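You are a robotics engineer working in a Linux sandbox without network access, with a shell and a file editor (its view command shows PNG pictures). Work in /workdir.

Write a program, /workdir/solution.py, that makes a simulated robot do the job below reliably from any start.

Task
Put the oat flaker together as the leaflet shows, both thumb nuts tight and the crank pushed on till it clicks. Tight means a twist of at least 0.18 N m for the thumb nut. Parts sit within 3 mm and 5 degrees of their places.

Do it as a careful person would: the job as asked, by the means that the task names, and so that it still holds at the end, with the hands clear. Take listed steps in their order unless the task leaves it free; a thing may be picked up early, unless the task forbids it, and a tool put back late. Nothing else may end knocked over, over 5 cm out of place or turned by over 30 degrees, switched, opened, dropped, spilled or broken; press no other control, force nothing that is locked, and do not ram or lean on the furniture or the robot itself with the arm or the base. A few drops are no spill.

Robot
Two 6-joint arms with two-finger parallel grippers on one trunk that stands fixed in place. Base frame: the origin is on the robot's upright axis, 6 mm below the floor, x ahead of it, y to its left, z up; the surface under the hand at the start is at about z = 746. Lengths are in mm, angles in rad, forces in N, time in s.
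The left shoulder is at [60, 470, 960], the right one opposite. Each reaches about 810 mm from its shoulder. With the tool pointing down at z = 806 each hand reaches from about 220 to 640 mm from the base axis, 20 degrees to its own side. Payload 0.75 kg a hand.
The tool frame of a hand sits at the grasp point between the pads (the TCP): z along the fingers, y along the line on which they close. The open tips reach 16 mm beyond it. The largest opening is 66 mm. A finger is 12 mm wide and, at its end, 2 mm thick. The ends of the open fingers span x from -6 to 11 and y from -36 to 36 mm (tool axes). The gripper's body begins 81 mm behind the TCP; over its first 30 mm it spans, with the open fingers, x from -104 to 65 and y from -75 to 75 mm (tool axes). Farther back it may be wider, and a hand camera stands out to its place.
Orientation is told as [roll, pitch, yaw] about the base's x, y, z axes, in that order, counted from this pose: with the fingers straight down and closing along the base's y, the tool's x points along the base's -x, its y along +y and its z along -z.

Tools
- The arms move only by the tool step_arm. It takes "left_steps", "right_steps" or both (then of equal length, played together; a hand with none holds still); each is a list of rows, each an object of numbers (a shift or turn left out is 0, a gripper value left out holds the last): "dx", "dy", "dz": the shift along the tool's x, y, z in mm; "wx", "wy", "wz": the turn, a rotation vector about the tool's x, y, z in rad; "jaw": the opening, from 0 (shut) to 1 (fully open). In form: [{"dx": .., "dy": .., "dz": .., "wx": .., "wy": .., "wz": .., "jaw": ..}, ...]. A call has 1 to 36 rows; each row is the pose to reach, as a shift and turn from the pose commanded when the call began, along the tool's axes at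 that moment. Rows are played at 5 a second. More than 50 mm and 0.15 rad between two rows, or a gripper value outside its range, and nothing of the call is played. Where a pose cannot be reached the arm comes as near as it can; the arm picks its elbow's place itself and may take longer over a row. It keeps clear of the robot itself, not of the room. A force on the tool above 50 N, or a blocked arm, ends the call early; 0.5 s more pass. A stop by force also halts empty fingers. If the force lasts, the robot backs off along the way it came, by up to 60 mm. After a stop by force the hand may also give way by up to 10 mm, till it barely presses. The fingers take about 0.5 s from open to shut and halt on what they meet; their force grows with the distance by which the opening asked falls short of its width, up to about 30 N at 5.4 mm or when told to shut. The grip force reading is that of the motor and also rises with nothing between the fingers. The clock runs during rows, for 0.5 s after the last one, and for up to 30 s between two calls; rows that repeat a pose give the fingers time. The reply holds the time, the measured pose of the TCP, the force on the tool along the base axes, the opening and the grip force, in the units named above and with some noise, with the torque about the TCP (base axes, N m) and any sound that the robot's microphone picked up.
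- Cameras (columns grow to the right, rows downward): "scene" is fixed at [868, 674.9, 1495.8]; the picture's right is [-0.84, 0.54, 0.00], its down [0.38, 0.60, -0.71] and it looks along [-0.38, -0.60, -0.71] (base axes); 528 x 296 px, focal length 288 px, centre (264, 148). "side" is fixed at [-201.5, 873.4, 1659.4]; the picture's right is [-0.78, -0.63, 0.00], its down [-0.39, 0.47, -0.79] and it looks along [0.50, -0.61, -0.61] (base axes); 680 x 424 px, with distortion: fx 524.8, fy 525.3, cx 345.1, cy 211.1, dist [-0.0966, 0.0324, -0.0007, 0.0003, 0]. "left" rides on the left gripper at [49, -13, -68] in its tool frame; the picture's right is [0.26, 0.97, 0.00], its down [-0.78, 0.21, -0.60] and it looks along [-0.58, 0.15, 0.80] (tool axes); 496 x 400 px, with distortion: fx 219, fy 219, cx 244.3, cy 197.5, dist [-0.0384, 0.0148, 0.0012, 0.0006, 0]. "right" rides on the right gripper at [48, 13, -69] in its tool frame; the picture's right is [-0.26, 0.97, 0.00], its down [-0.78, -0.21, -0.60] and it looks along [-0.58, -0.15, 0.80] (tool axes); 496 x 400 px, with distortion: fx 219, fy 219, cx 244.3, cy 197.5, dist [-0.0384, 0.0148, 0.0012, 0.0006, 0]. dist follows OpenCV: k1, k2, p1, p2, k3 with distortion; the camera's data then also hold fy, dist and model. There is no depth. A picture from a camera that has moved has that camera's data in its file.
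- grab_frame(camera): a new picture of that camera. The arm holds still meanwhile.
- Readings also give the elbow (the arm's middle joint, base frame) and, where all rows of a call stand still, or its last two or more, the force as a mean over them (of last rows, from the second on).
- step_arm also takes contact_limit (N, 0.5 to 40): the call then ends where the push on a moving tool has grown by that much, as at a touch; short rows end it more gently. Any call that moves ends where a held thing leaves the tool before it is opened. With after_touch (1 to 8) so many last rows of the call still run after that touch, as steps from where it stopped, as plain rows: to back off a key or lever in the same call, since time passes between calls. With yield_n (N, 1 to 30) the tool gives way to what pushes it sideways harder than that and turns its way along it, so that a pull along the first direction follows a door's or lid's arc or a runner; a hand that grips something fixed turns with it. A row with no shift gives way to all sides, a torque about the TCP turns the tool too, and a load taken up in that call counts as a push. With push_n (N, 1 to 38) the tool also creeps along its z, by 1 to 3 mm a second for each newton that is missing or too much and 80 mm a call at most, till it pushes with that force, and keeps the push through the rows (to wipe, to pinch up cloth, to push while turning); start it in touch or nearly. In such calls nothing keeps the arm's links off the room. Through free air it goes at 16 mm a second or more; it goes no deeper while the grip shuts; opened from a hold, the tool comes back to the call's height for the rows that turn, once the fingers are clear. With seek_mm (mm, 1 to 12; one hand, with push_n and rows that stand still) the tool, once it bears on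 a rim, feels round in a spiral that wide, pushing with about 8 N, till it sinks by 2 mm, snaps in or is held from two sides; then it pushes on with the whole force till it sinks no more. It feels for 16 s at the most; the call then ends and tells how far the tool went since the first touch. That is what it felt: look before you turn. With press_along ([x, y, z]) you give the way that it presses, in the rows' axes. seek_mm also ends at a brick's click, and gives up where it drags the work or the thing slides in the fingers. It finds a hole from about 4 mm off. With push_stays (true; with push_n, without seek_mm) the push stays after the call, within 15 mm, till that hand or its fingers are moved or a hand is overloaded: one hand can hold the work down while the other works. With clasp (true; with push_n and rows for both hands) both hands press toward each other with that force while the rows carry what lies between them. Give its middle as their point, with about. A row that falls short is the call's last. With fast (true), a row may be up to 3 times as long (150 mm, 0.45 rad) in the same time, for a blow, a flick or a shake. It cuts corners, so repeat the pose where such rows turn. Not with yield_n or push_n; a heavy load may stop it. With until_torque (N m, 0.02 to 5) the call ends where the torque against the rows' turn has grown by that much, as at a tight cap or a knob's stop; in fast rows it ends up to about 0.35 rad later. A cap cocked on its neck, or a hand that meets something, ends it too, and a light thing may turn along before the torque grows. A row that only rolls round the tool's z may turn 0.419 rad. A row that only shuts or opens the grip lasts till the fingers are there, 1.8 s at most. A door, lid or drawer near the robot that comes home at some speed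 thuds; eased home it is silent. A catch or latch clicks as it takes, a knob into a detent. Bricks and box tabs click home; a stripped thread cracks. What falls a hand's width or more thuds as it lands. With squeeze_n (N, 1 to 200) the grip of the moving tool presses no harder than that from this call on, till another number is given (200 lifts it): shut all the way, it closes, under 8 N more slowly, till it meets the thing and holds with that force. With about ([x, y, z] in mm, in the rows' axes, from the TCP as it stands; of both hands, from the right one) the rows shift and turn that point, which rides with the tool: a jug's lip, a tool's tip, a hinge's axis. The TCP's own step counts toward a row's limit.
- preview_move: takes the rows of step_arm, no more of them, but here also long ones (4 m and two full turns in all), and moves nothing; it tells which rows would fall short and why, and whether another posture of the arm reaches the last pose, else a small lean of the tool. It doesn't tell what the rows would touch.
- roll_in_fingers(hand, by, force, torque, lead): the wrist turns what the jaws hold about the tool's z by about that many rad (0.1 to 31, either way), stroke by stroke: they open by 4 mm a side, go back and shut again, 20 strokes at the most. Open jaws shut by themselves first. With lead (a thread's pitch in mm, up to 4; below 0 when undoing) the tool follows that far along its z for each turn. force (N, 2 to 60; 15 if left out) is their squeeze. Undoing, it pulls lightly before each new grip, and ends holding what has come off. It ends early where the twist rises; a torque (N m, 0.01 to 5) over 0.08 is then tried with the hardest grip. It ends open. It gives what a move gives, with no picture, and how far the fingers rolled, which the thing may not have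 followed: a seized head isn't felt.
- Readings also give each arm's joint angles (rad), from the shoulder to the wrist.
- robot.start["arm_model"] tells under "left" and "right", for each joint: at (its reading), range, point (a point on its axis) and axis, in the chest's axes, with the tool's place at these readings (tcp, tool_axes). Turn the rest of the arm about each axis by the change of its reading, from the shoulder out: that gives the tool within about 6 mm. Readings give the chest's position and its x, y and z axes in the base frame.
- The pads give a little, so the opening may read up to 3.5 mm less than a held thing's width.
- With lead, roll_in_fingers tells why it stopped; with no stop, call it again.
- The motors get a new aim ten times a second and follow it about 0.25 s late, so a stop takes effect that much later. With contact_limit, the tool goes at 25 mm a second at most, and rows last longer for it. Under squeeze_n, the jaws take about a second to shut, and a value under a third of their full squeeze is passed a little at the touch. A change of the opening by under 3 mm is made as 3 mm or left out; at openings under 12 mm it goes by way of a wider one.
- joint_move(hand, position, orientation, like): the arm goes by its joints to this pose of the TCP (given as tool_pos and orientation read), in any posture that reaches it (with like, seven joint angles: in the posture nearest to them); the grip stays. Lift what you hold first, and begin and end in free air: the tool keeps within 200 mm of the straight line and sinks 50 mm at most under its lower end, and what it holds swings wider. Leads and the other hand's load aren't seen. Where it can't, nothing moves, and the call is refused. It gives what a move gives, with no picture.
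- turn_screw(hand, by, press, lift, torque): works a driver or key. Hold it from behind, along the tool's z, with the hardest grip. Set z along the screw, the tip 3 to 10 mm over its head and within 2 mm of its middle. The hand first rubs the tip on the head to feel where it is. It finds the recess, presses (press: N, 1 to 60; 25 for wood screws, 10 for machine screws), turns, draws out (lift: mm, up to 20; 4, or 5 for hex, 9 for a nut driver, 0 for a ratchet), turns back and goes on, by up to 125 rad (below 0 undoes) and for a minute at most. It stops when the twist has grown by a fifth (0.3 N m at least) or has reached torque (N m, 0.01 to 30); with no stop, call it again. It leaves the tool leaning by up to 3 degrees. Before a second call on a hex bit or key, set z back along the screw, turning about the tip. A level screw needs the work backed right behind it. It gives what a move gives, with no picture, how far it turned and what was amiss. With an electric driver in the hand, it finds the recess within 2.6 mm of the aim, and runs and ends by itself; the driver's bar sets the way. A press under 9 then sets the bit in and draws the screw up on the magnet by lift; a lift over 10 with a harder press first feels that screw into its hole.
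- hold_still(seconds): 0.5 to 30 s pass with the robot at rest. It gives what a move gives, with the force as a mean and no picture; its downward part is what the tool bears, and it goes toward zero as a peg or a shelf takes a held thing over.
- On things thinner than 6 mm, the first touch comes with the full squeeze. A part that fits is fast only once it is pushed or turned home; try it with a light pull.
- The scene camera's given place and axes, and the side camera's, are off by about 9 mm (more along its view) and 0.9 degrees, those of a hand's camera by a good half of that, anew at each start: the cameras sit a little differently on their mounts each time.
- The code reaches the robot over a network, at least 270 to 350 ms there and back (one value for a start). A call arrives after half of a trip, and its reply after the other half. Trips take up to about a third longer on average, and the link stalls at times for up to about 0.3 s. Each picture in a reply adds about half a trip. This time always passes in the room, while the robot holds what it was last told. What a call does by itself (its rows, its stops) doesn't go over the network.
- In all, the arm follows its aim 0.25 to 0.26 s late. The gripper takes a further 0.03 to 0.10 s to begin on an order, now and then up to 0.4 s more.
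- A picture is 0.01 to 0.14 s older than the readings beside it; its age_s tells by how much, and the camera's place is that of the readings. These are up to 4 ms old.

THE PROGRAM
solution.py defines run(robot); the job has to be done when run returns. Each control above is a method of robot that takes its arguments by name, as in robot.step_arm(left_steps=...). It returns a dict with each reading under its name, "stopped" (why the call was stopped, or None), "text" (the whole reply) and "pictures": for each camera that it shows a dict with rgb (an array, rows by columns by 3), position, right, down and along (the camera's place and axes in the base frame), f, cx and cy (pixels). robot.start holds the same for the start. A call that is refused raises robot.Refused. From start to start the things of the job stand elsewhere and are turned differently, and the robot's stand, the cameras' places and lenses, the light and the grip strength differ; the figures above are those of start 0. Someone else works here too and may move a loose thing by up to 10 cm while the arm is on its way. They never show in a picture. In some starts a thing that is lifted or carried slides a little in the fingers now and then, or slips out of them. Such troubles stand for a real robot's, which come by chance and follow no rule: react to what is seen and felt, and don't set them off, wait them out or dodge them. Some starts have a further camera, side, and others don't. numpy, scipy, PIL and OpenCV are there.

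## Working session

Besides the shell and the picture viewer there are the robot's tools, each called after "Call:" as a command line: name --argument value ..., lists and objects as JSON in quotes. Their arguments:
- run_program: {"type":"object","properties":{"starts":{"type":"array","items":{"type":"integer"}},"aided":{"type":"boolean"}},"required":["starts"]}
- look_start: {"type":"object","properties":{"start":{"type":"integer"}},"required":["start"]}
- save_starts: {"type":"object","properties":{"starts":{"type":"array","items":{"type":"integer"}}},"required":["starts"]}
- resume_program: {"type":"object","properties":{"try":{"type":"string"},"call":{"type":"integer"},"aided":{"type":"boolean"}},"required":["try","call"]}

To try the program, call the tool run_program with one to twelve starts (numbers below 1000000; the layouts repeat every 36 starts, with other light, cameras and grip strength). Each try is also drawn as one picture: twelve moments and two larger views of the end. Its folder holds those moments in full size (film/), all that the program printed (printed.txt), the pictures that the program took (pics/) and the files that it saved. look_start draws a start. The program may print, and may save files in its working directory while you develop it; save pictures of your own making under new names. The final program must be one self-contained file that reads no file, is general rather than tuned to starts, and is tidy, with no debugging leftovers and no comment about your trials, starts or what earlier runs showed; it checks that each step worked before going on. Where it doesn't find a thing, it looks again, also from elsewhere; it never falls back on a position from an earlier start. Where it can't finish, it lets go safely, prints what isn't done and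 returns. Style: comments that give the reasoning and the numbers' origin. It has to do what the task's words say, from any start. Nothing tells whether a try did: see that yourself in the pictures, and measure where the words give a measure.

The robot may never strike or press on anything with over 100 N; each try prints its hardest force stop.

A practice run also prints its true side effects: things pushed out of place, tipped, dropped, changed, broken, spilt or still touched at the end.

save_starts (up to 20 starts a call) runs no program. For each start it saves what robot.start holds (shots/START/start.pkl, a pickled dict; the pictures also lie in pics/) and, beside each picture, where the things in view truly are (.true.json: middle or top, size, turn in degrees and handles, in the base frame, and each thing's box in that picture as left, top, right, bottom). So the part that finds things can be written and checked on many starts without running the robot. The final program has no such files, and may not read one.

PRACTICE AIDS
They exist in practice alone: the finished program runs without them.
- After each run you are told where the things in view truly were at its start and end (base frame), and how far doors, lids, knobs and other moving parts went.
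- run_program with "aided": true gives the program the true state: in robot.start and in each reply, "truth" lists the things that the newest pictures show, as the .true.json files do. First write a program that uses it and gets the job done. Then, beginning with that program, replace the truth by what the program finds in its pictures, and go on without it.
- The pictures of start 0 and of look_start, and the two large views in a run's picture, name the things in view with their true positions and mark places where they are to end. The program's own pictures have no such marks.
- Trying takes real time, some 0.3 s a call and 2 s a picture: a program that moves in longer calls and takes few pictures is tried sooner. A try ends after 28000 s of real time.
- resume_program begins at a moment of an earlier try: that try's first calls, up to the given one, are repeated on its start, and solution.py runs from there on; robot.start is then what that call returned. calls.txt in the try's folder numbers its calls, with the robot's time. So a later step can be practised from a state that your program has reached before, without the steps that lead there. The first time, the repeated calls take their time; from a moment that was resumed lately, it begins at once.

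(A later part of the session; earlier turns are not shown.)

```bash
cd /workdir && cat src/f_belief.py src/d_links.py src/h_room.py src/e_parts.py
```

```text
# ---------------------------------------------------------------- what the robot knows

class Body:
    """A thing in the room.  T is its pose in the base frame or, while held, in that hand's tool frame."""

    def __init__(self, kind, T):
        self.kind, self.T, self.hand, self.fitted = kind, T, None, False
        self.shape = SHAPES[kind]


class Belief:
    """A Kalman filter over the arms' errors, the kit's size and the poses of all things.

    The readings are off by up to 30 mm at the fingers, but nearly all of that is a fixed zero
    error of each joint, plus its give under load and the camera's seat on the hand.  What is
    left ("play") is about 1.5 mrad a joint and changes as the arm travels.
    """

    PLAY = .0015
    # what a match can't tell better, however long its edges: blur and the shape's own error
    FLOOR = np.diag(np.array([.12, .12, .3, .0015, .0015, .001, .002]) ** 2)

    def __init__(self):
        self.slots, self.x, self.P, self.bodies = {}, np.zeros(0), np.zeros((0, 0)), []
        self.q = {hand: np.zeros(6) for hand in HANDS}
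        self.jaws = dict.fromkeys(HANDS, 66.0)
        for hand in HANDS:
            self.open(("zero", hand), [.025, .025, .025, .04, .03, .04])
            self.open(("give", hand), [0, .001, .002, .004, .004, 0])
            self.open(("play", hand), [self.PLAY] * 6)
            self.open(("seat", hand), [4, 4, 4, .009, .009, .009])
        self.open("size", [.03])
        self.x[self.slots["size"]] = .96
        self.first = self.P.copy()

    def open(self, key, spread):
        """Starts an unknown anew, free of all that was known of it."""
        if key not in self.slots:
            n = len(self.x)
            self.slots[key] = slice(n, n + len(spread))
            self.x, self.P = np.pad(self.x, (0, len(spread))), np.pad(self.P, (0, len(spread)))
        s = self.slots[key]
        self.P[s], self.P[:, s] = 0, 0
        self.P[s, s] = np.diag(np.square(spread))

    def add(self, body, spread):
        if body not in self.bodies:
            self.bodies.append(body)
        self.open(body, spread)
        return body

    def loosen(self, key, spread):
        s = self.slots[key]
        self.P[s, s] += np.diag(np.square(spread))

    def jolt(self, bodies, spread):
        """These bodies may have moved as one, by a nudge of the first."""
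        A = self.rows(*[(body, lever(body.T[:3, 3] - bodies[0].T[:3, 3]).T) for body in bodies])
        self.P += A.T * np.square(spread) @ A

    def __getitem__(self, key):
        return self.x[self.slots[key]]

    def doubt(self, key):
        return np.sqrt(np.diag(self.P)[self.slots[key]])

    @property
    def size(self):
        return self["size"][0]

    def held(self, hand):
        return next((body for body in self.bodies if body.hand == hand), None)

    def moved(self, hand, q):
        """Takes new joint readings; the play is forgotten over about half a radian of travel."""
        keep, s = math.exp(-np.linalg.norm(q - self.q[hand]) / .5), self.slots["play", hand]
        self.x[s] *= keep
        self.P[s] *= keep
        self.P[:, s] *= keep
        self.loosen(("play", hand), [self.PLAY * math.sqrt(1 - keep * keep)] * 6)
        self.q[hand] = q

    def torques(self, hand, q):
        return weight_torques(hand, q, MASS[self.held(hand).kind] if self.held(hand) else 0)

    def error(self, hand, q):
        """The true joint angles less the read ones."""
        return self["zero", hand] + self["play", hand] + self["give", hand] * self.torques(hand, q)

    def rows(self, *terms):
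        H = np.zeros((len(terms[0][1]), len(self.x)))
        for key, block in terms:
            H[:, self.slots[key]] += block
        return H

    def tool(self, hand):
        return tool_at(hand, self.q[hand] + self.error(hand, self.q[hand]))

    def camera(self, hand):
        return self.tool(hand) @ nudge(MOUNT[hand], self["seat", hand])

    def where(self, body):
        return self.tool(body.hand) @ body.T if body.hand else body.T

    def tool_rows(self, hand):
        """How the tool's pose changes with the unknowns."""
        q = self.q[hand]
        J = jacobian(hand, q + self.error(hand, q))
        return self.rows((("zero", hand), J), (("play", hand), J), (("give", hand), J * self.torques(hand, q)))

    def riding_rows(self, hand, point, key=None):
        """The same for a point that rides on the tool and has an unknown nudge of its own there."""
        T = self.tool(hand)
        H = lever(point - T[:3, 3]) @ self.tool_rows(hand)
        return H if key is None else H + self.rows((key, both(T[:3, :3])))

    def body_rows(self, body):
        if body.hand:
            return self.riding_rows(body.hand, self.where(body)[:3, 3], body)
        return self.rows((body, np.eye(6)))

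    def sight(self, hand, T, rows, sized=True):
        """A pose as that hand's camera has it, and how it and the size change with the unknowns."""
        C = self.camera(hand)
        H = rows - lever(T[:3, 3] - C[:3, 3]) @ self.riding_rows(hand, C[:3, 3], ("seat", hand))
        return inv(C) @ T, np.r_[both(C[:3, :3].T) @ H, self.rows(("size", np.eye(1) * sized))]

    def learn(self, H, info, pull):
        """Takes in a measurement of H x, given as inverse covariance and gradient at the present mean."""
        PH = self.P @ H.T
        gain = PH @ np.linalg.inv(np.eye(len(H)) + info @ H @ PH)
        self.x += gain @ pull
        self.P -= gain @ info @ PH.T
        self.P = (self.P + self.P.T) / 2
        for body in self.bodies:
            body.T = nudge(body.T, self[body])
            self.x[self.slots[body]] = 0

    def accept(self, match, M, H, size):
        """Takes in a match of something that was expected at M with that size."""
        damp = np.linalg.inv(np.eye(7) + match.info @ self.FLOOR)
        miss = np.r_[gap(match.T, M), match.size - size]
        self.learn(H, damp @ match.info, damp @ (match.info @ miss + match.pull))

    def hand_over(self, body, hand, spread):
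        """Lets a body ride on that hand, or with None stand in the room, with some new doubt."""
        T, H = self.where(body), self.body_rows(body)
        if hand:
            tool = self.tool(hand)
            T, H = inv(tool) @ T, both(tool[:3, :3].T) @ (H - self.riding_rows(hand, T[:3, 3]))
        F = np.eye(len(self.x))
        F[self.slots[body]] = H
        body.T, body.hand, self.P = T, hand, F @ self.P @ F.T
        self.loosen(body, spread)

    def covers(self, hand, but=()):
        """All that may hide something from that hand's camera, in the camera's frame."""
        back = inv(self.camera(hand))
        found = [(b.shape, back @ self.where(b), self.size, 1.0) for b in self.bodies if b not in but]
        found.append((DECK, back, 1, 4))
        for other in HANDS:
            T = back @ self.tool(other)
            found += [(FINGER, T @ finger_pose(sign, self.jaws[other]), 1, .6 if other == hand else 2.5)
                      for sign in (1, -1)]
            if other != hand:
                found.append((PALM, T, 1, 4))
        return found

    def match(self, hand, pic, body, extra=None, tries=4):
        """Looks for a body near where it is expected; `extra` is further doubt about its pose."""
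        M, H = self.sight(hand, self.where(body), self.body_rows(body))
        P = H @ self.P @ H.T + self.FLOOR
        if extra is not None:
            R = both(self.camera(hand)[:3, :3].T)
            P[:6, :6] += R @ np.diag(np.square(extra)) @ R.T
        return Match(pic, body.shape, M, self.size, P, self.covers(hand, [body]), tries)

    def take(self, hand, body, match):
        self.accept(match, *self.sight(hand, self.where(body), self.body_rows(body)), self.size)


# ---------------------------------------------------------------- the arms' geometry

# Link lengths and joint ranges as robot.start["arm_model"] gives them.  The joints are waist,
# shoulder, elbow, forearm roll, wrist pitch and tool roll, all signed as on the right arm.
SHOULDER = {"left": np.array([60., 470, 960]), "right": np.array([60., -470, 960])}
UPPER_ARM, FOREARM, HAND = np.array([59.55, 0, 300]), 300.0, 199.7
LOWEST = np.array([-3.05, -1.81, .04, -3.05, -1.83, -3.05])
HIGHEST = np.array([3.05, 1.22, 3.10, 3.05, 2.19, 3.05])
FINGERS_DOWN = np.diag([-1., 1, -1])
TOOL_IN_WRIST = np.array([[0, 0, 1.], [0, 1, 0], [-1, 0, 0]])
# Where the hand cameras' pictures say they sit in the tool frame.
MOUNT = {"left": pose([48.85, -11.85, -69.35], rot([-.5435, -.418, 1.2634])),
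         "right": pose([47.17, 13.45, -69.8], rot([-.4485, -.5817, 1.7585]))}


def chain(hand, q):
    """The tool's pose, and each joint's axis and a point on it."""
    waist = rot(q[0] * Z)
    elbow = SHOULDER[hand] + waist @ rot(q[1] * Y) @ UPPER_ARM
    fore = waist @ rot((q[1] + q[2] - math.pi / 2) * Y)
    wrist = elbow + FOREARM * fore[:, 0]
    rolled = fore @ rot(q[3] * X)
    last = rolled @ rot(q[4] * Y) @ rot(q[5] * X)
    axes = np.array([Z, waist[:, 1], waist[:, 1], fore[:, 0], rolled[:, 1], last[:, 0]])
    points = np.array([SHOULDER[hand], SHOULDER[hand], elbow, wrist, wrist, wrist])
    return pose(wrist + HAND * last[:, 0], last @ TOOL_IN_WRIST), axes, points


def tool_at(hand, q):
    return chain(hand, q)[0]


def jacobian(hand, q):
    T, axes, points = chain(hand, q)
    return np.r_[np.cross(axes, T[:3, 3] - points).T, axes.T]


def joints_for(hand, T):
    """Joint angles for one pose or many, elbow up and wrist pitched down; NaN where out of reach."""
    T = np.asarray(T)
    w = T[..., :3, 3] - HAND * T[..., :3, 2] - SHOULDER[hand]
    upper, lean = np.linalg.norm(UPPER_ARM), math.atan2(UPPER_ARM[0], UPPER_ARM[2])
    c = ((w * w).sum(-1) - upper ** 2 - FOREARM ** 2) / (2 * upper * FOREARM)
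    bend = np.arccos(np.where(np.abs(c) <= 1, c, np.nan))
    waist = np.arctan2(w[..., 1], w[..., 0])
    shoulder = (np.arctan2(np.hypot(w[..., 0], w[..., 1]), w[..., 2]) - lean
                - np.arctan2(FOREARM * np.sin(bend), upper + FOREARM * np.cos(bend)))
    dip = shoulder + bend + lean - math.pi / 2
    fore = np.stack([np.cos(waist) * np.cos(dip), np.sin(waist) * np.cos(dip), -np.sin(dip)], -1)
    side = np.stack([-np.sin(waist), np.cos(waist), 0 * waist], -1)
    M = np.stack([fore, side, np.cross(fore, side)], -2) @ T[..., :3, :3] @ TOOL_IN_WRIST.T
    return np.stack([waist, shoulder, bend + lean, np.arctan2(M[..., 1, 0], -M[..., 2, 0]),
                     np.arccos(np.clip(M[..., 0, 0], -1, 1)), np.arctan2(M[..., 0, 1], M[..., 0, 2])], -1)


def weight_torques(hand, q, load=0.0):
    """The torque (N m) of the links' weight and a held load (kg) about each joint.

    The masses are rough ones for an arm of this class; only the proportions matter,
    as the give per N m is estimated.
    """
    T, axes, points = chain(hand, q)
    masses = [(.8, (points[1] + points[2]) / 2, 2), (.85, (points[2] + points[3]) / 2, 3),
              (.75, points[3] + 90 * T[:3, 2], 5), (load, T[:3, 3], 5)]
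    torque = np.zeros(6)
    for mass, centre, last in masses:
        torque[:last] += (np.cross(centre - points, -.00981 * mass * Z) * axes).sum(1)[:last]
    return torque


def leaning(heading, tilt, roll=0.0):
    """The tool's axes when its fingers point down and, by `tilt`, toward the heading."""
    return rot(heading * Z) @ rot(-tilt * Y) @ FINGERS_DOWN @ rot(roll * Z)


# ---------------------------------------------------------------- keeping clear

# Seen from the flaker's base, which stands square to the table: the table top, the wall some
# 590 mm to the right, and the leaflet, whose foot is 150 to 200 mm behind and which leans back.
FURNITURE = (Shape().box((-900, 900), (-900, 1200), (-200, -BASE_HIGH))
             .box((-900, 900), (-900, -555), (-200, 900))
             .solid([(x, y, z) for y in (-305, 280) for x, z in ((158, -24), (265, 270), (500, 270), (500, -24))])
             .done(500))
PARKED = {hand: pose((340, 376 * SIDE[hand], 1070), FINGERS_DOWN) for hand in HANDS}
LIMB = 38.0  # the radius of forearm and elbow


def apart(a, poses, size, b, T, other_size, cap):
    """How far shape a, in each of the poses, stays from shape b at T; at most `cap`."""
    result = np.full(len(poses), float(cap))
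    near = (np.linalg.norm(carry(poses, a.middle[None] * size)[:, 0] - carry(T, b.middle * other_size), axis=1)
            < a.radius * size + b.radius * other_size + cap)
    if near.any():
        within = inv(T) @ poses[near]
        result[near] = b.nearest(carry(within, a.bones * size) / other_size, cap)
        if b not in (FURNITURE, DECK):
            result[near] = np.minimum(result[near], a.nearest(carry(inv(within), b.bones * other_size) / size, cap))
    return result


def forearm(hand, tools):
    """Points from the wrist to the elbow, for each tool pose."""
    q = joints_for(hand, tools)
    out = UPPER_ARM[0] * np.cos(q[:, 1]) + UPPER_ARM[2] * np.sin(q[:, 1])
    up = UPPER_ARM[2] * np.cos(q[:, 1]) - UPPER_ARM[0] * np.sin(q[:, 1])
    elbow = SHOULDER[hand] + np.c_[out * np.cos(q[:, 0]), out * np.sin(q[:, 0]), up]
    wrist = tools[:, :3, 3] - HAND * tools[:, :3, 2]
    return wrist[:, None] + np.linspace(0, 1, 9)[:, None] * (elbow - wrist)[:, None]


def strain(hand, tools, slack=False):
    """How awkward each tool pose is for that arm: 0 is easy, and infinity out of the question."""
    q = joints_for(hand, tools)
    room = np.minimum(q - LOWEST, HIGHEST - q)
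    # At 0.2 rad the elbow is straight and at 0 the wrist is; near there small moves take large turns.
    # An upper arm that leans back puts the elbow out toward the wall.
    least = np.stack([q[..., 2] - .46, q[..., 4] - .17, room[..., 3:].min(-1) - .1, q[..., 1] + .4,
                      2 * room[..., 1] - .13], -1)
    cost = (np.clip(1 - least / [.45, .35, .3, .3, .3], 0, None) ** 2 * [2, 1.5, 1, 1, 1]).sum(-1) + .1 * q[..., 3] ** 2
    return np.where((least > -.06 * slack).all(-1), cost, np.inf)


class Room:
    """Tells how much room a hand and its load have."""

    def __init__(self, belief):
        self.belief = belief
        self.frame = None  # where the base stood at first
        self.unseen = 170.0  # while parts are sought, all up to this height over the table counts as taken

    @property
    def table(self):
        return self.frame[2, 3] - BASE_HIGH * self.belief.size

    @staticmethod
    def hand_shapes(opening):
        """Each with its pose in the tool frame and a margin: the palm's shape is known less well."""
        return [(FINGER, finger_pose(sign, opening), 0) for sign in (1, -1)] + [(PALM, np.eye(4), 4)]

    def things(self, but=()):
        """Each thing that stands in the room, as shape, pose and size."""
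        found = [(b.shape, b.T, self.belief.size) for b in self.belief.bodies if b not in but and not b.hand]
        if self.frame is not None:
            found.append((FURNITURE, shifted(self.frame, BASE_HIGH * (1 - self.belief.size) * Z), 1))
        return found + [(DECK, np.eye(4), 1)]

    def beside(self, tools, opening, things, cap):
        """The least gap between the gripper and these things, for each tool pose."""
        return np.min([np.full(len(tools), float(cap))] + [
            apart(shape, tools @ T, 1, *thing, cap + margin) - margin
            for shape, T, margin in self.hand_shapes(opening) for thing in things], 0)

    def clearance(self, hand, tools, opening, load=None, but=(), cap=20, alone=False):
        """The least gap about the whole arm and its load, for each tool pose; alone: with the other arm parked."""
        belief, tools, things = self.belief, np.reshape(tools, (-1, 4, 4)), self.things(but)
        there = PARKED[OTHER[hand]] if alone else belief.tool(OTHER[hand])
        # the other hand's place is less sure than that of the things, and it sways
        neighbours = [(shape, there @ T, 1) for shape, T, _ in self.hand_shapes(belief.jaws[OTHER[hand]])]
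        gaps = [self.beside(tools, opening, things, cap), self.beside(tools, opening, neighbours, cap + 12) - 12]
        if load:
            gaps += [apart(load.shape, tools @ load.T, belief.size, *thing, cap) for thing in things + neighbours]
        own, others = forearm(hand, tools), forearm(OTHER[hand], there[None])[0]
        palms = carry(tools, PALM.bones[::5])
        for a, b, thick in ((own, others, 2 * LIMB), (palms, others, LIMB), (own, carry(there, PALM.bones[::5]), LIMB)):
            gaps.append(np.linalg.norm(a[:, :, None] - b, axis=-1).min((1, 2)) - thick - 20)
        gaps += [shape.nearest(carry(inv(T), own) / size, LIMB + cap) - LIMB for shape, T, size in things]
        if self.unseen and self.frame is not None:
            lowest = np.minimum(palms[..., 2].min(1), carry(tools, [(0, 36, 16), (0, -36, 16)])[..., 2].min(1))
            gaps.append(lowest - self.table - self.unseen)
        return np.nan_to_num(np.min(gaps, 0), nan=-99)

    def free(self, shape, T, but=(), cap=20):
        """The gap about a part at T, lifted a little off what it stands on."""
        return min(apart(shape, shifted(T, 3 * Z)[None], self.belief.size, *thing, cap)[0]
                   for thing in self.things(but) if thing[0] is not FURNITURE)


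# ---------------------------------------------------------------- the kit and the hand

# The kit's sizes were measured in close pictures and are given for its largest make; all parts
# share one factor, which is estimated.  Each part's frame is as in the finished flaker: x away
# from the robot, z up, the origin under its middle.
ROD_Y, ROD_TOP = 56.0, 142.9
SADDLE, BLOCK_HIGH, CLAMP_HIGH, PLATE_HIGH = 85.5, 19.6, 16.0, 14.0
SEAT_X, SEAT_FLOOR, SHAFT = 17.5, 9.0, 4.9
SOCKET = np.array([-52., 84, 0])
BASE_HIGH, TRAY, TRAY_FLOOR = 24.0, np.array([163, 138]), 5.0


def mirrored(half):
    return half + [(-u, v) for u, v in half[::-1]]


def base_shape():
    s = Shape(2).prism(oblong(75, 100), X, Y, -17.8, 0).box((-75, 75), (-100, 100), (-BASE_HIGH, 0))
    for y in (ROD_Y, -ROD_Y):
        groove = [np.array([u, v + y, 0]) for u, v in oblong(55.7, 9.77)]
        for a, b in zip(groove, groove[1:] + groove[:1]):
            s.line(a, b, Z, unit(np.cross(Z, b - a)), hole=1)
        s.lathe([(2.8, 0), (2.8, ROD_TOP - 1)], y * Y).ring(y * Y + ROD_TOP * Z, 2.1)
    s.lathe([(10.3, 0), (10.3, 21.7)], SOCKET).ring(SOCKET + 21.7 * Z, 10.3).ring(SOCKET + 21.7 * Z, 7.4, hole=1)
    return s.ring(0 * Z, 26.4, hole=1)


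def side_shape():
    post = [(55.2, 110), (51.6, 115.4), (40.6, 115.4), (37, 110), (37, SADDLE)]
    s = Shape(2).prism(mirrored([(55.2, 0)] + post), X, Z, -9, 9).box((-55.2, 55.2), (-9, 9), (0, SADDLE))
    for sign in (1, -1):
        s.solid([(sign * u, y, v) for u, v in [(55.2, SADDLE)] + post for y in (-9, 9)])
    return s.ring(SADDLE * Z, 3.6, hole=1)


def block_shape():
    h, a, b = BLOCK_HIGH, SEAT_X + 5.4, SEAT_X - 5.4
    half = [(36.6, 0), (36.6, h), (a + 1.3, h), (a, h - 2), (a, SEAT_FLOOR), (b, SEAT_FLOOR), (b, h - 2), (b - 1.3, h)]
    s = Shape(1.2).prism(mirrored(half), X, Z, -9, 9).box((-36.6, 36.6), (-9, 9), (0, SEAT_FLOOR))
    for xs in ((-36.6, -a), (-b, b), (a, 36.6)):
        s.box(xs, (-9, 9), (0, h))
    return s.ring(h * Z, 3.55, hole=1).ring(0 * Z, 3.55, -Z, hole=1)


def slab_shape(a, b, h, holes):
    s = Shape(1.3).prism(oblong(a, b), X, Y, 0, h).box((-a, a), (-b, b), (0, h))
    for y, r, kind in holes:
        s.ring(y * Y + h * Z, r, hole=kind).ring(y * Y, r, -Z, hole=kind)
    return s


def roller_shape(right_end):
    s = Shape().lathe([(17, -43.5), (17, 43.5)], axis=Y).ring(43.5 * Y, 17, Y).ring(-43.5 * Y, 17, -Y)
    s.lathe([(SHAFT, 43.5), (SHAFT, 67.4)], axis=Y).ring(67.4 * Y, SHAFT, Y)
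    return s.lathe([(SHAFT, -right_end), (SHAFT, -43.5)], axis=Y).ring(-right_end * Y, SHAFT, -Y)


def crank_shape():
    """The origin is at the mouth of the hub."""
    s = Shape(1.2).lathe([(10.8, -24), (10.8, 0)], axis=Y).ring(0 * Y, 10.8, Y).ring(-24 * Y, 10.8, -Y)
    s.prism([(-6.8, -79.6), (6.8, -79.6), (6.8, -10), (-6.8, -10)], X, Z, 19.4, 23.8)
    s.box((-6.8, 6.8), (-23.8, -19.4), (-79.6, 0)).ring(0 * Y, 5.3, Y, hole=1)
    return s.lathe([(10.8, -65), (10.8, -25)], -72 * Z, Y).ring(-72 * Z - 65.6 * Y, 9.8, -Y)


def hopper_shape():
    s = Shape(2).lathe([(16, 0), (16, 16), (48, 63), (48, 86)]).ring(0 * Z, 16, -Z)
    return s.ring(86 * Z, 48).ring(86 * Z, 45.3, hole=1)


def lid_shape():
    s = Shape().lathe([(50, 8), (50, 15)]).ring(8 * Z, 50, -Z).ring(15 * Z, 50).lathe([(43, 0), (43, 8)])
    return s.lathe([(8, 15), (8, 26)]).lathe([(12, 26), (12, 37)]).ring(26 * Z, 12, -Z).ring(38 * Z, 11)


def tray_shape(holders):
    a, b = TRAY
    s = Shape(4).prism([(a, 10 - b), (a, b - 10), (a - 10, b), (10 - a, b), (-a, b - 10), (-a, 10 - b),
                        (10 - a, -b), (a - 10, -b)], X, Y, 1, 10).box((-a, a), (-b, b), (0, TRAY_FLOOR))
    for sign in (1, -1):
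        s.box(((a - 6) * sign, a * sign), (-b, b), (0, 11)).box((-a, a), ((b - 6) * sign, b * sign), (0, 11))
    for x, y, r, h in holders:
        s.solid(np.array([x, y, 0]) + np.r_[r * circle(Z, 8), r * circle(Z, 8) + h * Z])
    return s


SHAPES = {kind: shape.done(12 if "tray" in kind else 5) for kind, shape in {
    "base": base_shape(), "side": side_shape(), "block": block_shape(), "crank": crank_shape(),
    "clamp": slab_shape(36.5, 9, CLAMP_HIGH, [(0, 3.57, 1)]), "hopper": hopper_shape(), "lid": lid_shape(),
    "plate": slab_shape(26.9, 74.9, PLATE_HIGH, [(0, 16.85, 2), (ROD_Y, 3.8, 1), (-ROD_Y, 3.8, 1)]),
    "long roller": roller_shape(91.4), "short roller": roller_shape(67.4),
    "nut": Shape(1).lathe([(7.8, 0), (7.8, 5)]).lathe([(12.5, 5), (12.5, 18)]).ring(5 * Z, 12.5, -Z)
    .ring(18 * Z, 12.5).ring(18 * Z, 3.05, hole=1),
    "cup": Shape().lathe([(24, 0), (27.9, 52)]).ring(0 * Z, 24, -Z).ring(52 * Z, 27.9).ring(52 * Z, 24.8, hole=2),
    "brush": Shape().lathe([(6.6, 0), (6.6, 22), (7.8, 45), (7, 78), (7, 90), (9.4, 115)]).ring(115 * Z, 9.4),
    "left tray": tray_shape([(-27, 22, 11, 27), (93.5, 40.5, 3, 36), (93.5, 100, 3, 36)]),
    "right tray": tray_shape([(95, 72, 21, 20)] + [(x, y, 10, 24) for x in (-120, -46) for y in (-9, 99)]),
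}.items()}

# kg, from the volumes and materials
MASS = {"side": .12, "block": .03, "clamp": .03, "plate": .07, "nut": .05, "cup": .06, "brush": .015,
        "long roller": .3, "short roller": .3, "crank": .1, "hopper": .15, "lid": .07}


# The turns after which a part is as before: an axis, and into how many equal steps (0: any turn).
SYMMETRY = {"side": (Z, 2), "block": (Z, 2), "clamp": (Z, 2), "plate": (Z, 2), "nut": (Z, 0), "cup": (Z, 0),
            "brush": (Z, 0), "hopper": (Z, 0), "lid": (Z, 0), "long roller": (Y, 0), "short roller": (Y, 0),
            "crank": (Z, 1)}


def turned(T, axis, steps):
    return T @ np.array([pose(R=rot(a * axis)) for a in np.linspace(0, 2 * math.pi, steps or 24, endpoint=False)])


# How a part lies when laid out (the crank flat, nuts also aslant on a tray's rim), and how
# else it may after a fall: turns from upright, in degrees.
LAID_OUT = {"crank": [-90 * Y], "nut": [0 * X, 35 * X]}
FALLEN = {"side": [90 * X, 90 * Y], "block": [90 * X, 180 * X], "clamp": [90 * X], "nut": [90 * X, 180 * X],
          "cup": [86 * X, 180 * X], "brush": [89 * X], "hopper": [57 * X, 90 * X, 180 * X],
          "lid": [149 * X, 180 * X], "crank": [90 * Y]}


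def rests(kind, size, fallen=False):
    """The ways in which a part can lie: its pose over a spot, and the yaws that differ."""
    shape, (axis, steps), found = SHAPES[kind], SYMMETRY[kind], []
    for turn in LAID_OUT.get(kind, [0 * X]) + FALLEN.get(kind, []) * fallen:
        R = rot(turn * DEG)
        foot = np.r_[(R @ shape.middle)[:2], (shape.hull @ R[2]).min()]
        step = min(30 * DEG, 9 / shape.radius)
        period = 2 * math.pi if abs(R[2] @ axis) < .99 else 2 * math.pi / steps if steps else step
        found.append((pose(-foot * size, R), np.arange(0, period, step)))
    return found


def finger_pose(sign, opening):
    return pose(sign * opening / 2 * Y, np.diag([1., sign, 1]))


# A finger in the tool frame, y counted from the inside of its tip.  The fingers part by 5
# degrees from the tips back.  The three edges are those that the hand's camera always sees.
TIP_FAR, TIP_NEAR, TIP_BACK = np.array([-1.6, 0, 16.3]), np.array([8.1, 0, 16.3]), np.array([8.1, 2.1, 16.3])
INNER_END, OUTER_END = np.array([-22.1, 5.6, -40.6]), np.array([14.6, 15.8, -15.6])
FINGER = (Shape().solid([TIP_FAR, TIP_NEAR, TIP_BACK, TIP_FAR + 2.1 * Y, OUTER_END, (-13, 15.8, -15.6), INNER_END,
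                         (19, 5.2, -36), (19, 25, -36), (-22, 27, -40.6)])
          .solid([(x, y, z) for y in (6, 28) for x, z in [(-22, -40), (19, -35), (27, -41), (31, -49), (29, -56),
                                                          (21, -80), (-21, -80), (-25, -54)]]).done())
# the rail, the motor and wrist, the housing on the far side and the camera
PALM = (Shape().box((-22, 22), (-76, 76), (-107, -79)).box((-35, 35), (-34, 34), (-230, -107))
        .box((-120, -35), (-23, 23), (-146, -98)).box((20, 65), (-24, 24), (-95, -71)).done(10))
# The robot's own deck, which overhangs the table when the robot stands close.
DECK = Shape().box((-200, 185), (-610, 610), (785, 835)).done(500)


def open_fingers():
    s = Shape(1).box((0, 1), (0, 1), (-200, -199))
    for sign in (1, -1):
        for a, b in ((TIP_FAR, INNER_END), (TIP_BACK, OUTER_END), (TIP_FAR, TIP_NEAR)):
            s.line(*carry(finger_pose(sign, 66), [a, b]), -Z, Z)
    return s.done()
```

```bash
cd /workdir && ls runs | tr '\n' ' '; cat dev/lg.sh; grep -h "ENTRY\|SEAT\|VERIFY" runs/012_start*/log.txt runs/013_start*/log.txt | cut -c1-110 | awk '{$1="";$2="";print}' | head -120
```

```text
002_start1 004_start0 005_start0 006_start0 006_start1 007_start18 007_start8 008_start18 009_start18 010_start0 010_start20 010_start32 010_start6 011_start1 011_start10 011_start14 011_start2 011_start3 011_start4 011_start5 011_start7 011_start8 011_start9 012_start7 012_start8 013_start2 013_start7 013_start8 014_start7 015_start7 016_start7 017_start7 018_start7 019_start7 020_start7 021_start7 022_start7 023_start7 024_start7 025_start7 026_start7 027_start7 #!/bin/bash
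# lg.sh RUN...: one line for each step
for r in "$@"; do echo "== $r"; grep "ENTRY\|SEAT\|VERIFY\|TROUBLE\|FORGET\|TEXT\|NOLINE\|NOROUTE q" /workdir/runs/$r/log.txt | sed -E 's/^ *([0-9]+) +[0-9.]+ /\1 /; s/^[0-9]+ ENTRY [a-z ]* ([0-9]+) depth (.*) of .*/e\1:\2/; s/^[0-9]+ SEAT .* height /h/; s/ +/ /g; s/\[ /[/g' | awk '/^[eh]-?[0-9]/{printf "%s ",$0; next}{print}' | cut -c1-230; done
  ENTRY cup 0 depth 2.9
  SEAT cup height -2.1
  SEAT cup height -2.1
  SEAT cup height -2.1
  SEAT cup height -1.9
  VERIFY cup True [-0.28 -0.56 -1.95] [-0.91 -0.63 -0.18]
  ENTRY left side 0 depth 10.1
  SEAT left side height -0.1
  SEAT left side height -0.1
  SEAT left side height -0.1
  SEAT left side height -0.6
  VERIFY left side True [-0.17 0.12 -0.28] [0.08 0.73 0.51]
  ENTRY right side 0 depth 6.7
  SEAT right side height 3.7
  SEAT right side height 4.7
  SEAT right side height 3.8
  SEAT right side height 3.9
  VERIFY right side True [1.41 1.49 3.83] [ 1.37 -0.58 -0.66]
  ENTRY left block 0 depth 4.7
  SEAT left block height -0.2
  SEAT left block height -0.2
  SEAT left block height -0.2
  SEAT left block height -1.0
  VERIFY left block True [0.14 0.02 2.31] [-1. 0.5 0.02]
  ENTRY cup 0 depth 1.8
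  SEAT cup height -2.1
  SEAT cup height -2.1
  SEAT cup height -2.1
  SEAT cup height -2.1
  VERIFY cup True [-1.12 0.53 -2.26] [-0.22 0.15 0.36]
  ENTRY left side 0 depth 7.1
  SEAT left side height -0.9
  SEAT left side height -0.9
  SEAT left side height -0.9
  SEAT left side height -2.1
  VERIFY left side True [ 0.27 0. -1.51] [ 0.25 -0.14 -0.21]
  ENTRY cup 0 depth 4.0 of 6.7
  SEAT cup height 0.7
  VERIFY cup True [-0.98 -3.77 0.16] [ 0.04 0.21 -0.29]
  ENTRY left side 0 depth 8.7 of 10.0
  ENTRY left side 0 depth 7.0 of 7.0
  SEAT left side height -2.0
  VERIFY left side True [-0.78 -0.26 -2.75] [-0.03 0.2 0.02]
  ENTRY right side 0 depth 11.1 of 10.0
  ENTRY right side 0 depth 6.4 of 7.0
  SEAT right side height -1.4
  VERIFY right side True [ 0.53 0.45 -2.6 ] [ 0.03 -0.32 -0.04]
  ENTRY left block 0 depth 13.1 of 10.0
  SEAT left block height -1.8
  VERIFY left block True [-0.01 -0.78 0.05] [ 0.04 -1.36 -0.41]
  ENTRY right block 0 depth 11.3 of 10.0
  ENTRY cup 0 depth 6.0 of 6.9
  SEAT cup height -1.2
  VERIFY cup True [-0.53 -0.74 -0.17] [-1.01 -0.65 0.03]
  ENTRY left side 0 depth 9.7 of 10.0
  ENTRY left side 0 depth 7.4 of 7.0
  SEAT left side height -2.4
  VERIFY left side True [ 0.03 0.47 -2.2 ] [-0.02 -0.51 0.04]
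  ENTRY right side 0 depth 9.5 of 10.0
  ENTRY right side 0 depth 1.1 of 7.0
  ENTRY right side 1 depth 6.2 of 7.0
  SEAT right side height -1.2
  VERIFY right side True [-0.54 0.5 -1.97] [0.28 0.25 0.24]
  ENTRY left block 0 depth 9.0 of 10.0
  SEAT left block height -0.9
  VERIFY left block True [1.12 1.53 1.67] [ 1.41 -1.82 0.11]
  ENTRY right block 0 depth 13.6 of 10.0
  SEAT right block height -1.4
  VERIFY right block True [ 0.22 -0.34 -0.03] [ 0.43 1.13 -0.27]
  ENTRY short roller 0 depth 9.8 of 9.8
  SEAT short roller height -1.2
  VERIFY short roller True [ 0.23 -1.45 -0.64] [-0.07 0.46 -0.33]
  ENTRY long roller 0 depth 10.6 of 9.8
  SEAT long roller height -2.0
  VERIFY long roller True [-2.05 -3.9 0.75] [ 0.27 0.19 -0.41]
  ENTRY left clamp 0 depth 9.7 of 10.0
  SEAT left clamp height 22.3
  VERIFY left clamp True [-1.84 -0.54 0.73] [1.42 0.03 0.31]
  ENTRY right clamp 0 depth 13.9 of 10.0
  SEAT right clamp height 2.8
  VERIFY right clamp True [ 0.41 -0.14 3.04] [-3.88 0.81 -0.17]
  ENTRY plate 0 depth 10.3 of 10.0
  SEAT plate height 3.0
  VERIFY plate True [ 0.54 -0.58 0.37] [0.23 0.21 0.1 ]
  ENTRY cup 0 depth 4.2 of 6.7
  SEAT cup height 1.2
  VERIFY cup True [ 0.51 0.51 -0.14] [-0.11 0.24 0.38]
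  ENTRY left side 0 depth 10.8 of 10.0
  ENTRY left side 0 depth 5.6 of 7.0
  SEAT left side height -0.6
  VERIFY left side True [ 0.62 -0.43 -2.08] [-0.13 -0.09 0.05]
```

```bash
cd /workdir && cat dev/dry.py; cat dev/ed.py; cat dev/x3.py | head -30; grep -h "TEXT" runs/02*/log.txt runs/01*/log.txt | cut -c13-260 | sed 's/[0-9.-]\+/N/g' | sort | uniq -c | sort -rn | head -20
```

```text
"""dry.py RUN...: kinematic dry run of solution.py's work() from a prepared belief; pictures are stubbed"""
import sys,os,pickle,glob,time
os.environ["OMP_NUM_THREADS"]=os.environ["OPENBLAS_NUM_THREADS"]="1"
os.makedirs('/tmp/dry%d'%os.getpid(),exist_ok=True); os.chdir('/tmp/dry%d'%os.getpid())
exec(compile(open('/workdir/solution.py').read(),'/workdir/solution.py','exec'))
class Fake:
    class Refused(Exception): pass
    def __init__(s): s.start={}; s.t=0; s.stop=0
    def bind(s,job):
        s.job=job; s.cmd={h:job.arms[h].aim.copy() for h in HANDS}; s.q={h:job.belief.q[h].copy() for h in HANDS}; s.w=dict(job.belief.jaws)
    def rep(s,stopped=None):
        r=dict(stopped=stopped,text='',time_s=s.t)
        for h in HANDS:
            sg=-1 if h=='left' else 1
            r[h+'_joint angles']=np.insert(s.q[h]*[sg,1,1,sg,1,sg],2,0); r[h+'_gripper_width']=s.w[h]; r[h+'_ft_force']=[0,0,0]; r[h+'_moment']=[0,0,0]
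        return r
    def go(s,h,T):
        c=joints_for(h,T); assert np.isfinite(c).all(),'unreachable'; s.cmd[h]=c; tau=s.job.belief.torques(h,c); d=Arm.DRAG+Arm.DRAG_PER_TORQUE*abs(tau)
        s.q[h]=np.clip(s.q[h],c+Arm.SAG*tau-d,c+Arm.SAG*tau+d); s.t+=.2
    def joint_move(s,hand,position,orientation,like): s.go(hand,pose(position,Rotation.from_euler('xyz',orientation).as_matrix()@FINGERS_DOWN)); return s.rep()
    def hold_still(s,seconds): return s.rep()
    def step_arm(s,**k):
        for h in HANDS:
            if h+'_steps' in k:
                T=tool_at(h,s.cmd[h]); assert len(k[h+'_steps'])<=36
                for r in k[h+'_steps']:
                    s.go(h,T@pose([r['dx'],r['dy'],r['dz']],rot([r['wx'],r['wy'],r['wz']]))); s.w[h]=max(r['jaw']*66,s.stop if r['jaw']==0 else 0)
        s.t+=.9; return s.rep()
Arm.look=lambda s:None; Scout.glance=lambda s,a:None; Scout.review=lambda s,a,p:None; Scout.refresh=lambda s,*a:True
_check=lambda n:LOG('CP',n)
fake=Fake(); _wrap(Fitter,'take',before=lambda s,l: setattr(fake,'stop',l.width-1))
for run_ in sys.argv[1:]:
    _S['robot']=_Spy(fake); _S['n']=0; fake.t=0; f='/workdir/dev/prep_%s.pkl'%run_; t=time.time()
    job=_S['job']=_loads(open(f,'rb').read()) if os.path.exists(f) else _loads(pickle.load(open(sorted(glob.glob('/workdir/runs/%s/cp/*.pkl'%run_))[0],'rb'))['job'])
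    for a in job.arms.values(): a.robot=_S['robot']
    job.scout.lost_at=None; job.room.unseen=0; job.fitter=Fitter(job.scout); fake.bind(job); have={k:len(job.scout.of_kind(k)) for k in KIT}; job.steps=[]
    for st in leaflet():
        if have[st.kind]: have[st.kind]-=1; job.steps.append(st)
    try: job.work(); res='ok'
    except Trouble as e: res=repr(e)
    print(run_,res,'calls',_S['n'],'sim %.0f cpu %.0f'%(fake.t,time.time()-t),'not done',[s.name for s in job.steps if not s.done],os.getcwd())
def sub(f,a,b,n=1):
    f='/workdir/src/'+f if '/' not in f else f
    s=open(f).read(); assert s.count(a)>=1,(f,a); open(f,'w').write(s.replace(a,b,n))
def between(f,a,b,new):
    """replace from the start of a up to the start of b (None: the end)"""
    f='/workdir/src/'+f if '/' not in f else f
    s=open(f).read(); i=s.index(a); j=len(s) if b is None else s.index(b,i); open(f,'w').write(s[:i]+new+s[j:])
RESUME='/workdir/runs/018_start7/cp/0501.pkl'
def first(job):
    arm=job.arms['right']; scout,B=job.scout,job.belief
    for b in scout.of_kind('nut'): b.fitted=True
    arm.grip(50); arm.slide(shifted(arm.tool,30*Z),6); arm.slide(withdrawn(arm.tool,40),8); arm.opening=66
    B.jolt(scout.flaker,(10,10,.1,.001,.001,.1))
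    for turn in (0,.5):
        arm.view(scout.on_base((0,0,60)),260,turn,25*DEG); scout.glance(arm)
    job.steps=leaflet()[12:14]; job.work()
def M(arm): return np.array(_S['last'][arm.hand+'_moment'])
def resumed(job):
    first(job)
    scout,fitter,B=job.scout,job.fitter,job.belief; step=leaflet()[14]; _S['kind']='crank'
    t=_tm.process_time()
    body=scout.of_kind('crank')[0]; leg=Planner(scout,body).first_leg(step); LOG('plan',_tm.process_time()-t,leg.grip)
    arm=fitter.take(leg); planner=Planner(scout,body); seat=planner.best_pose([planner.seat(step)]); LOG(seat)
    guide=Guide(fitter,arm,step,seat); other=job.arms['left']; roller=scout.of_kind('long roller')[0]
    other.park(); arm.travel(guide.tool(guide.mouth+14))
    scout.watch(other,body)
    B.loosen(roller,(.5,2,.5,.01,.01,.01))
    for a in range(3):
        arm.approach(guide.tool(guide.mouth+7),2); fitter.check_load(arm,other); scout.refresh(arm,arm.look(),roller)
        LOG('roller',(inv(scout.base.T)@roller.T)[:3,3]/B.size)
        arm.approach(guide.tool(guide.mouth+3),1,across=step.way)
        guide.push(guide.mouth-7); LOG('pushed',guide.mouth-guide.reached); arm.look()
        poses=[guide.tool(guide.mouth-8,*((1+i/10)*np.array([math.cos(i*.63),math.sin(i*.63)]))) for i in range(33)]+[guide.tool(guide.mouth-8)]*2
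        arm.send(arm.aims_for(arm.path_through(poses))[0]); LOG('spiral',guide.mouth-guide.reached); arm.look()
        guide.push(guide.mouth-13); LOG('pushed',guide.mouth-guide.reached)
        if guide.mouth-guide.reached>7: break
    for d in (17,21,25,29,34):
      2 TEXT step_arm stopped in row N (right hand): the force on the tool changed by as much as was asked; the commanded pose now lies on the row's line, as far along as the tool got
      1 TEXT step_arm stopped in row N (right hand): the held thing left the tool; the commanded pose is now the measured one
      1 TEXT step_arm stopped in row N (right hand): the arm was blocked; the commanded pose is now the measured one
      1 TEXT step_arm stopped in row N (right hand): the arm was blocked (hand on something outside); the commanded pose is now the measured one
      1 TEXT step_arm stopped in row N (left hand): the torque grew by the amount asked; the commanded pose is now the measured one
      1 TEXT step_arm right hand out of reach, approached as far as the arm can: row N (row N: the arm is stretched; short by N mm and N rad)
      1 TEXT step_arm heard: snap
```

```bash
cd /workdir && grep -n "snap" -B3 -A60 runs/027_start7/log.txt | grep "crank'\|PRESS\|TEXT\|grip" | sed -E "s/, \('top plate.*//" | cut -c1-210 | tail -22; cat dev/t25.py | head -30; grep -h "STROKE" runs/018_start7/log.txt | cut -c1-100 | tail -32
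```

```text
103- 575 1547.0 PRESS 13 depth 16.4 [2.3, -15.8, -1.7] [3.6, 15.3, -8.3] [ 0.13  0.23 -0.25] [464.02 -63.3  853.6 ] [ 0.2   0.15 -0.63]
105- 576 1547.0 [('top plate', [481.0, 15.0, 881.0], 93.0, 0), ('long roller', [464.0, 6.0, 853.0], 4.0, 90), ('crank', [467.0, -89.0, 887.0], -172.0, 90)]
106: 578 1550.6 TEXT step_arm heard: snap
107- 578 1550.6 PRESS 14 depth 17.2 [4.3, -13.1, -7.1] [-5.9, 21.3, 3.1] [ 0.23  0.21 -0.13] [463.41 -62.52 853.9 ] [ 0.2   0.15 -0.4 ]
109- 579 1550.6 [('top plate', [481.0, 15.0, 881.0], 93.0, 0), ('long roller', [463.0, 6.0, 853.0], 4.0, 90), ('crank', [466.0, -88.0, 888.0], -172.0, 90)]
110- 581 1554.2 PRESS 15 depth 17.2 [0.7, -23.7, 0.1] [-2.6, 22.4, 4.9] [ 0.24  0.22 -0.14] [463.42 -62.51 853.9 ] [ 0.2   0.15 -0.51]
112- 582 1554.2 [('top plate', [481.0, 15.0, 881.0], 93.0, 0), ('long roller', [463.0, 6.0, 853.0], 3.0, 90), ('crank', [466.0, -88.0, 888.0], -173.0, 90)]
113- 584 1557.7 PRESS 16 depth 17.1 [0.5, -22.9, 0.2] [-9.2, 25.5, 6.5] [ 0.24  0.22 -0.24] [463.33 -62.6  853.91] [ 0.09  0.12 -0.62]
115- 585 1557.7 [('top plate', [481.0, 15.0, 881.0], 93.0, 0), ('long roller', [463.0, 6.0, 853.0], 3.0, 90), ('crank', [466.0, -88.0, 888.0], -174.0, 90)]
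118- 593 1569.4 [('top plate', [481.0, 15.0, 881.0], 93.0, 0), ('long roller', [463.0, 5.0, 853.0], 4.0, 90), ('crank', [466.0, -88.0, 888.0], -173.0, 90)]
122- 596 1572.3 PULL 3 [('top plate', [481.0, 15.0, 881.0], 93.0, 0), ('long roller', [463.0, 3.0, 853.0], 3.0, 90), ('crank', [466.0, -91.0, 888.0], -176.0, 90)]
125- 598 1574.6 PULL 6 [('top plate', [481.0, 15.0, 881.0], 93.0, 0), ('long roller', [463.0, 0.0, 853.0], 3.0, 90), ('crank', [466.0, -93.0, 888.0], -176.0, 90)]
128- 600 1577.2 PULL 9 [('top plate', [481.0, 15.0, 881.0], 93.0, 0), ('long roller', [463.0, 0.0, 853.0], 3.0, 90), ('crank', [466.0, -93.0, 888.0], -176.0, 90)]
130- 602 1580.7   grip right 34.0 -> 33.6
132- 603 1580.7 [('top plate', [481.0, 15.0, 881.0], 93.0, 0), ('long roller', [464.0, 1.0, 853.0], 3.0, 90), ('crank', [466.0, -92.0, 888.0], -177.0, 90)]
134- 605 1584.2 [('top plate', [481.0, 15.0, 881.0], 93.0, 0), ('long roller', [464.0, 1.0, 853.0], 3.0, 90), ('crank', [466.0, -92.0, 888.0], -177.0, 90)]
137- 607 1588.1 [('top plate', [481.0, 15.0, 881.0], 93.0, 0), ('long roller', [464.0, 1.0, 853.0], 3.0, 90), ('crank', [466.0, -92.0, 888.0], -177.0, 90)]
from sh import *
job=endjob('022_start7',1); B=job.belief; R=job.room; S=job.scout; k=B.size
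base=S.base.T
things=[(SHAPES[s.kind],base@pose(s.seat*k),k) for s in leaflet()[:14] if s.kind!='long roller']+[(S.base.shape,base,k)]
for y in (-5,-7,-9,-11):
  for depth in (0,2):
    PINCHES['crank']=[((0,y,0),Z,21.6,0)]; core.PAD[2]=11+depth
    for G,w,c in grips_for('crank',k):
        if G[0,2]>0: continue
        out=[]
        for a in (-15,0,15,30,45,60,75,82,90,97):
            ys=np.arange(-82,-65.9,.5)
            T=np.array([base@pose(np.array([-SEAT_X,m,AXLE_Z])*k,rot(-(90+a)*DEG*Y))@G for m in ys])
            g=R.beside(T,w,things,5)>1
            out.append(ys[np.argmin(np.r_[g,0])-1] if g[0] else np.nan)
        print(y,depth,'lean %3.0f'%(math.asin(G[1,2])/DEG),'cam in' if G[1,0]>0 else 'camout',np.array(out))
 359  886.1 STROKE [0.04] friction 0.10 height 5.21
 361  899.1 STROKE [0.04] friction 0.14 height 4.76
 363  912.1 STROKE [0.08] friction 0.12 height 4.32
 365  925.0 STROKE [0.04] friction 0.12 height 3.87
 367  938.0 STROKE [-0.05] friction 0.07 height 3.43
 371  953.0 STROKE [0.09] friction 0.10 height 3.34
 373  966.0 STROKE [0.03] friction 0.07 height 2.90
 375  979.1 STROKE [-0.01] friction 0.11 height 2.45
 377  992.0 STROKE [0.1] friction 0.07 height 2.01
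 379 1005.2 STROKE [0.03] friction 0.10 height 1.56
 383 1020.3 STROKE [-0.04] friction 0.11 height 1.26
 385 1033.3 STROKE [0.06] friction 0.09 height 0.82
 387 1046.4 STROKE [-0.] friction 0.14 height 0.37
 389 1059.5 STROKE [0.24] friction 0.10 height 0.00
 396 1081.2 STROKE [0.4  0.27 0.26 0.25 0.22 0.27] friction 0.04 height 0.00
 458 1213.5 STROKE [0.01] friction 0.17 height 5.43
 460 1226.5 STROKE [0.] friction 0.10 height 5.04
 462 1239.2 STROKE [0.02] friction 0.14 height 4.65
 464 1251.8 STROKE [-0.01] friction 0.11 height 4.26
 466 1264.8 STROKE [-0.12] friction 0.14 height 3.87
 470 1279.6 STROKE [0.1] friction 0.11 height 3.86
 472 1292.4 STROKE [-0.11] friction 0.15 height 3.47
 474 1305.0 STROKE [0.15] friction 0.12 height 3.08
 481 1325.5 STROKE [-0.18 -0.04 -0.12 -0.19 -0.1  -0.06] friction 0.13 height 2.69
 483 1338.1 STROKE [-0.04] friction 0.09 height 2.30
 485 1350.8 STROKE [-0.02] friction 0.09 height 1.91
 489 1365.5 STROKE [-0.03] friction 0.12 height 1.95
 491 1378.2 STROKE [0.04] friction 0.17 height 1.56
 493 1391.3 STROKE [0.07] friction 0.10 height 1.17
 495 1403.9 STROKE [-0.05] friction 0.15 height 0.78
 497 1416.6 STROKE [0.36] friction 0.14 height 0.39
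```

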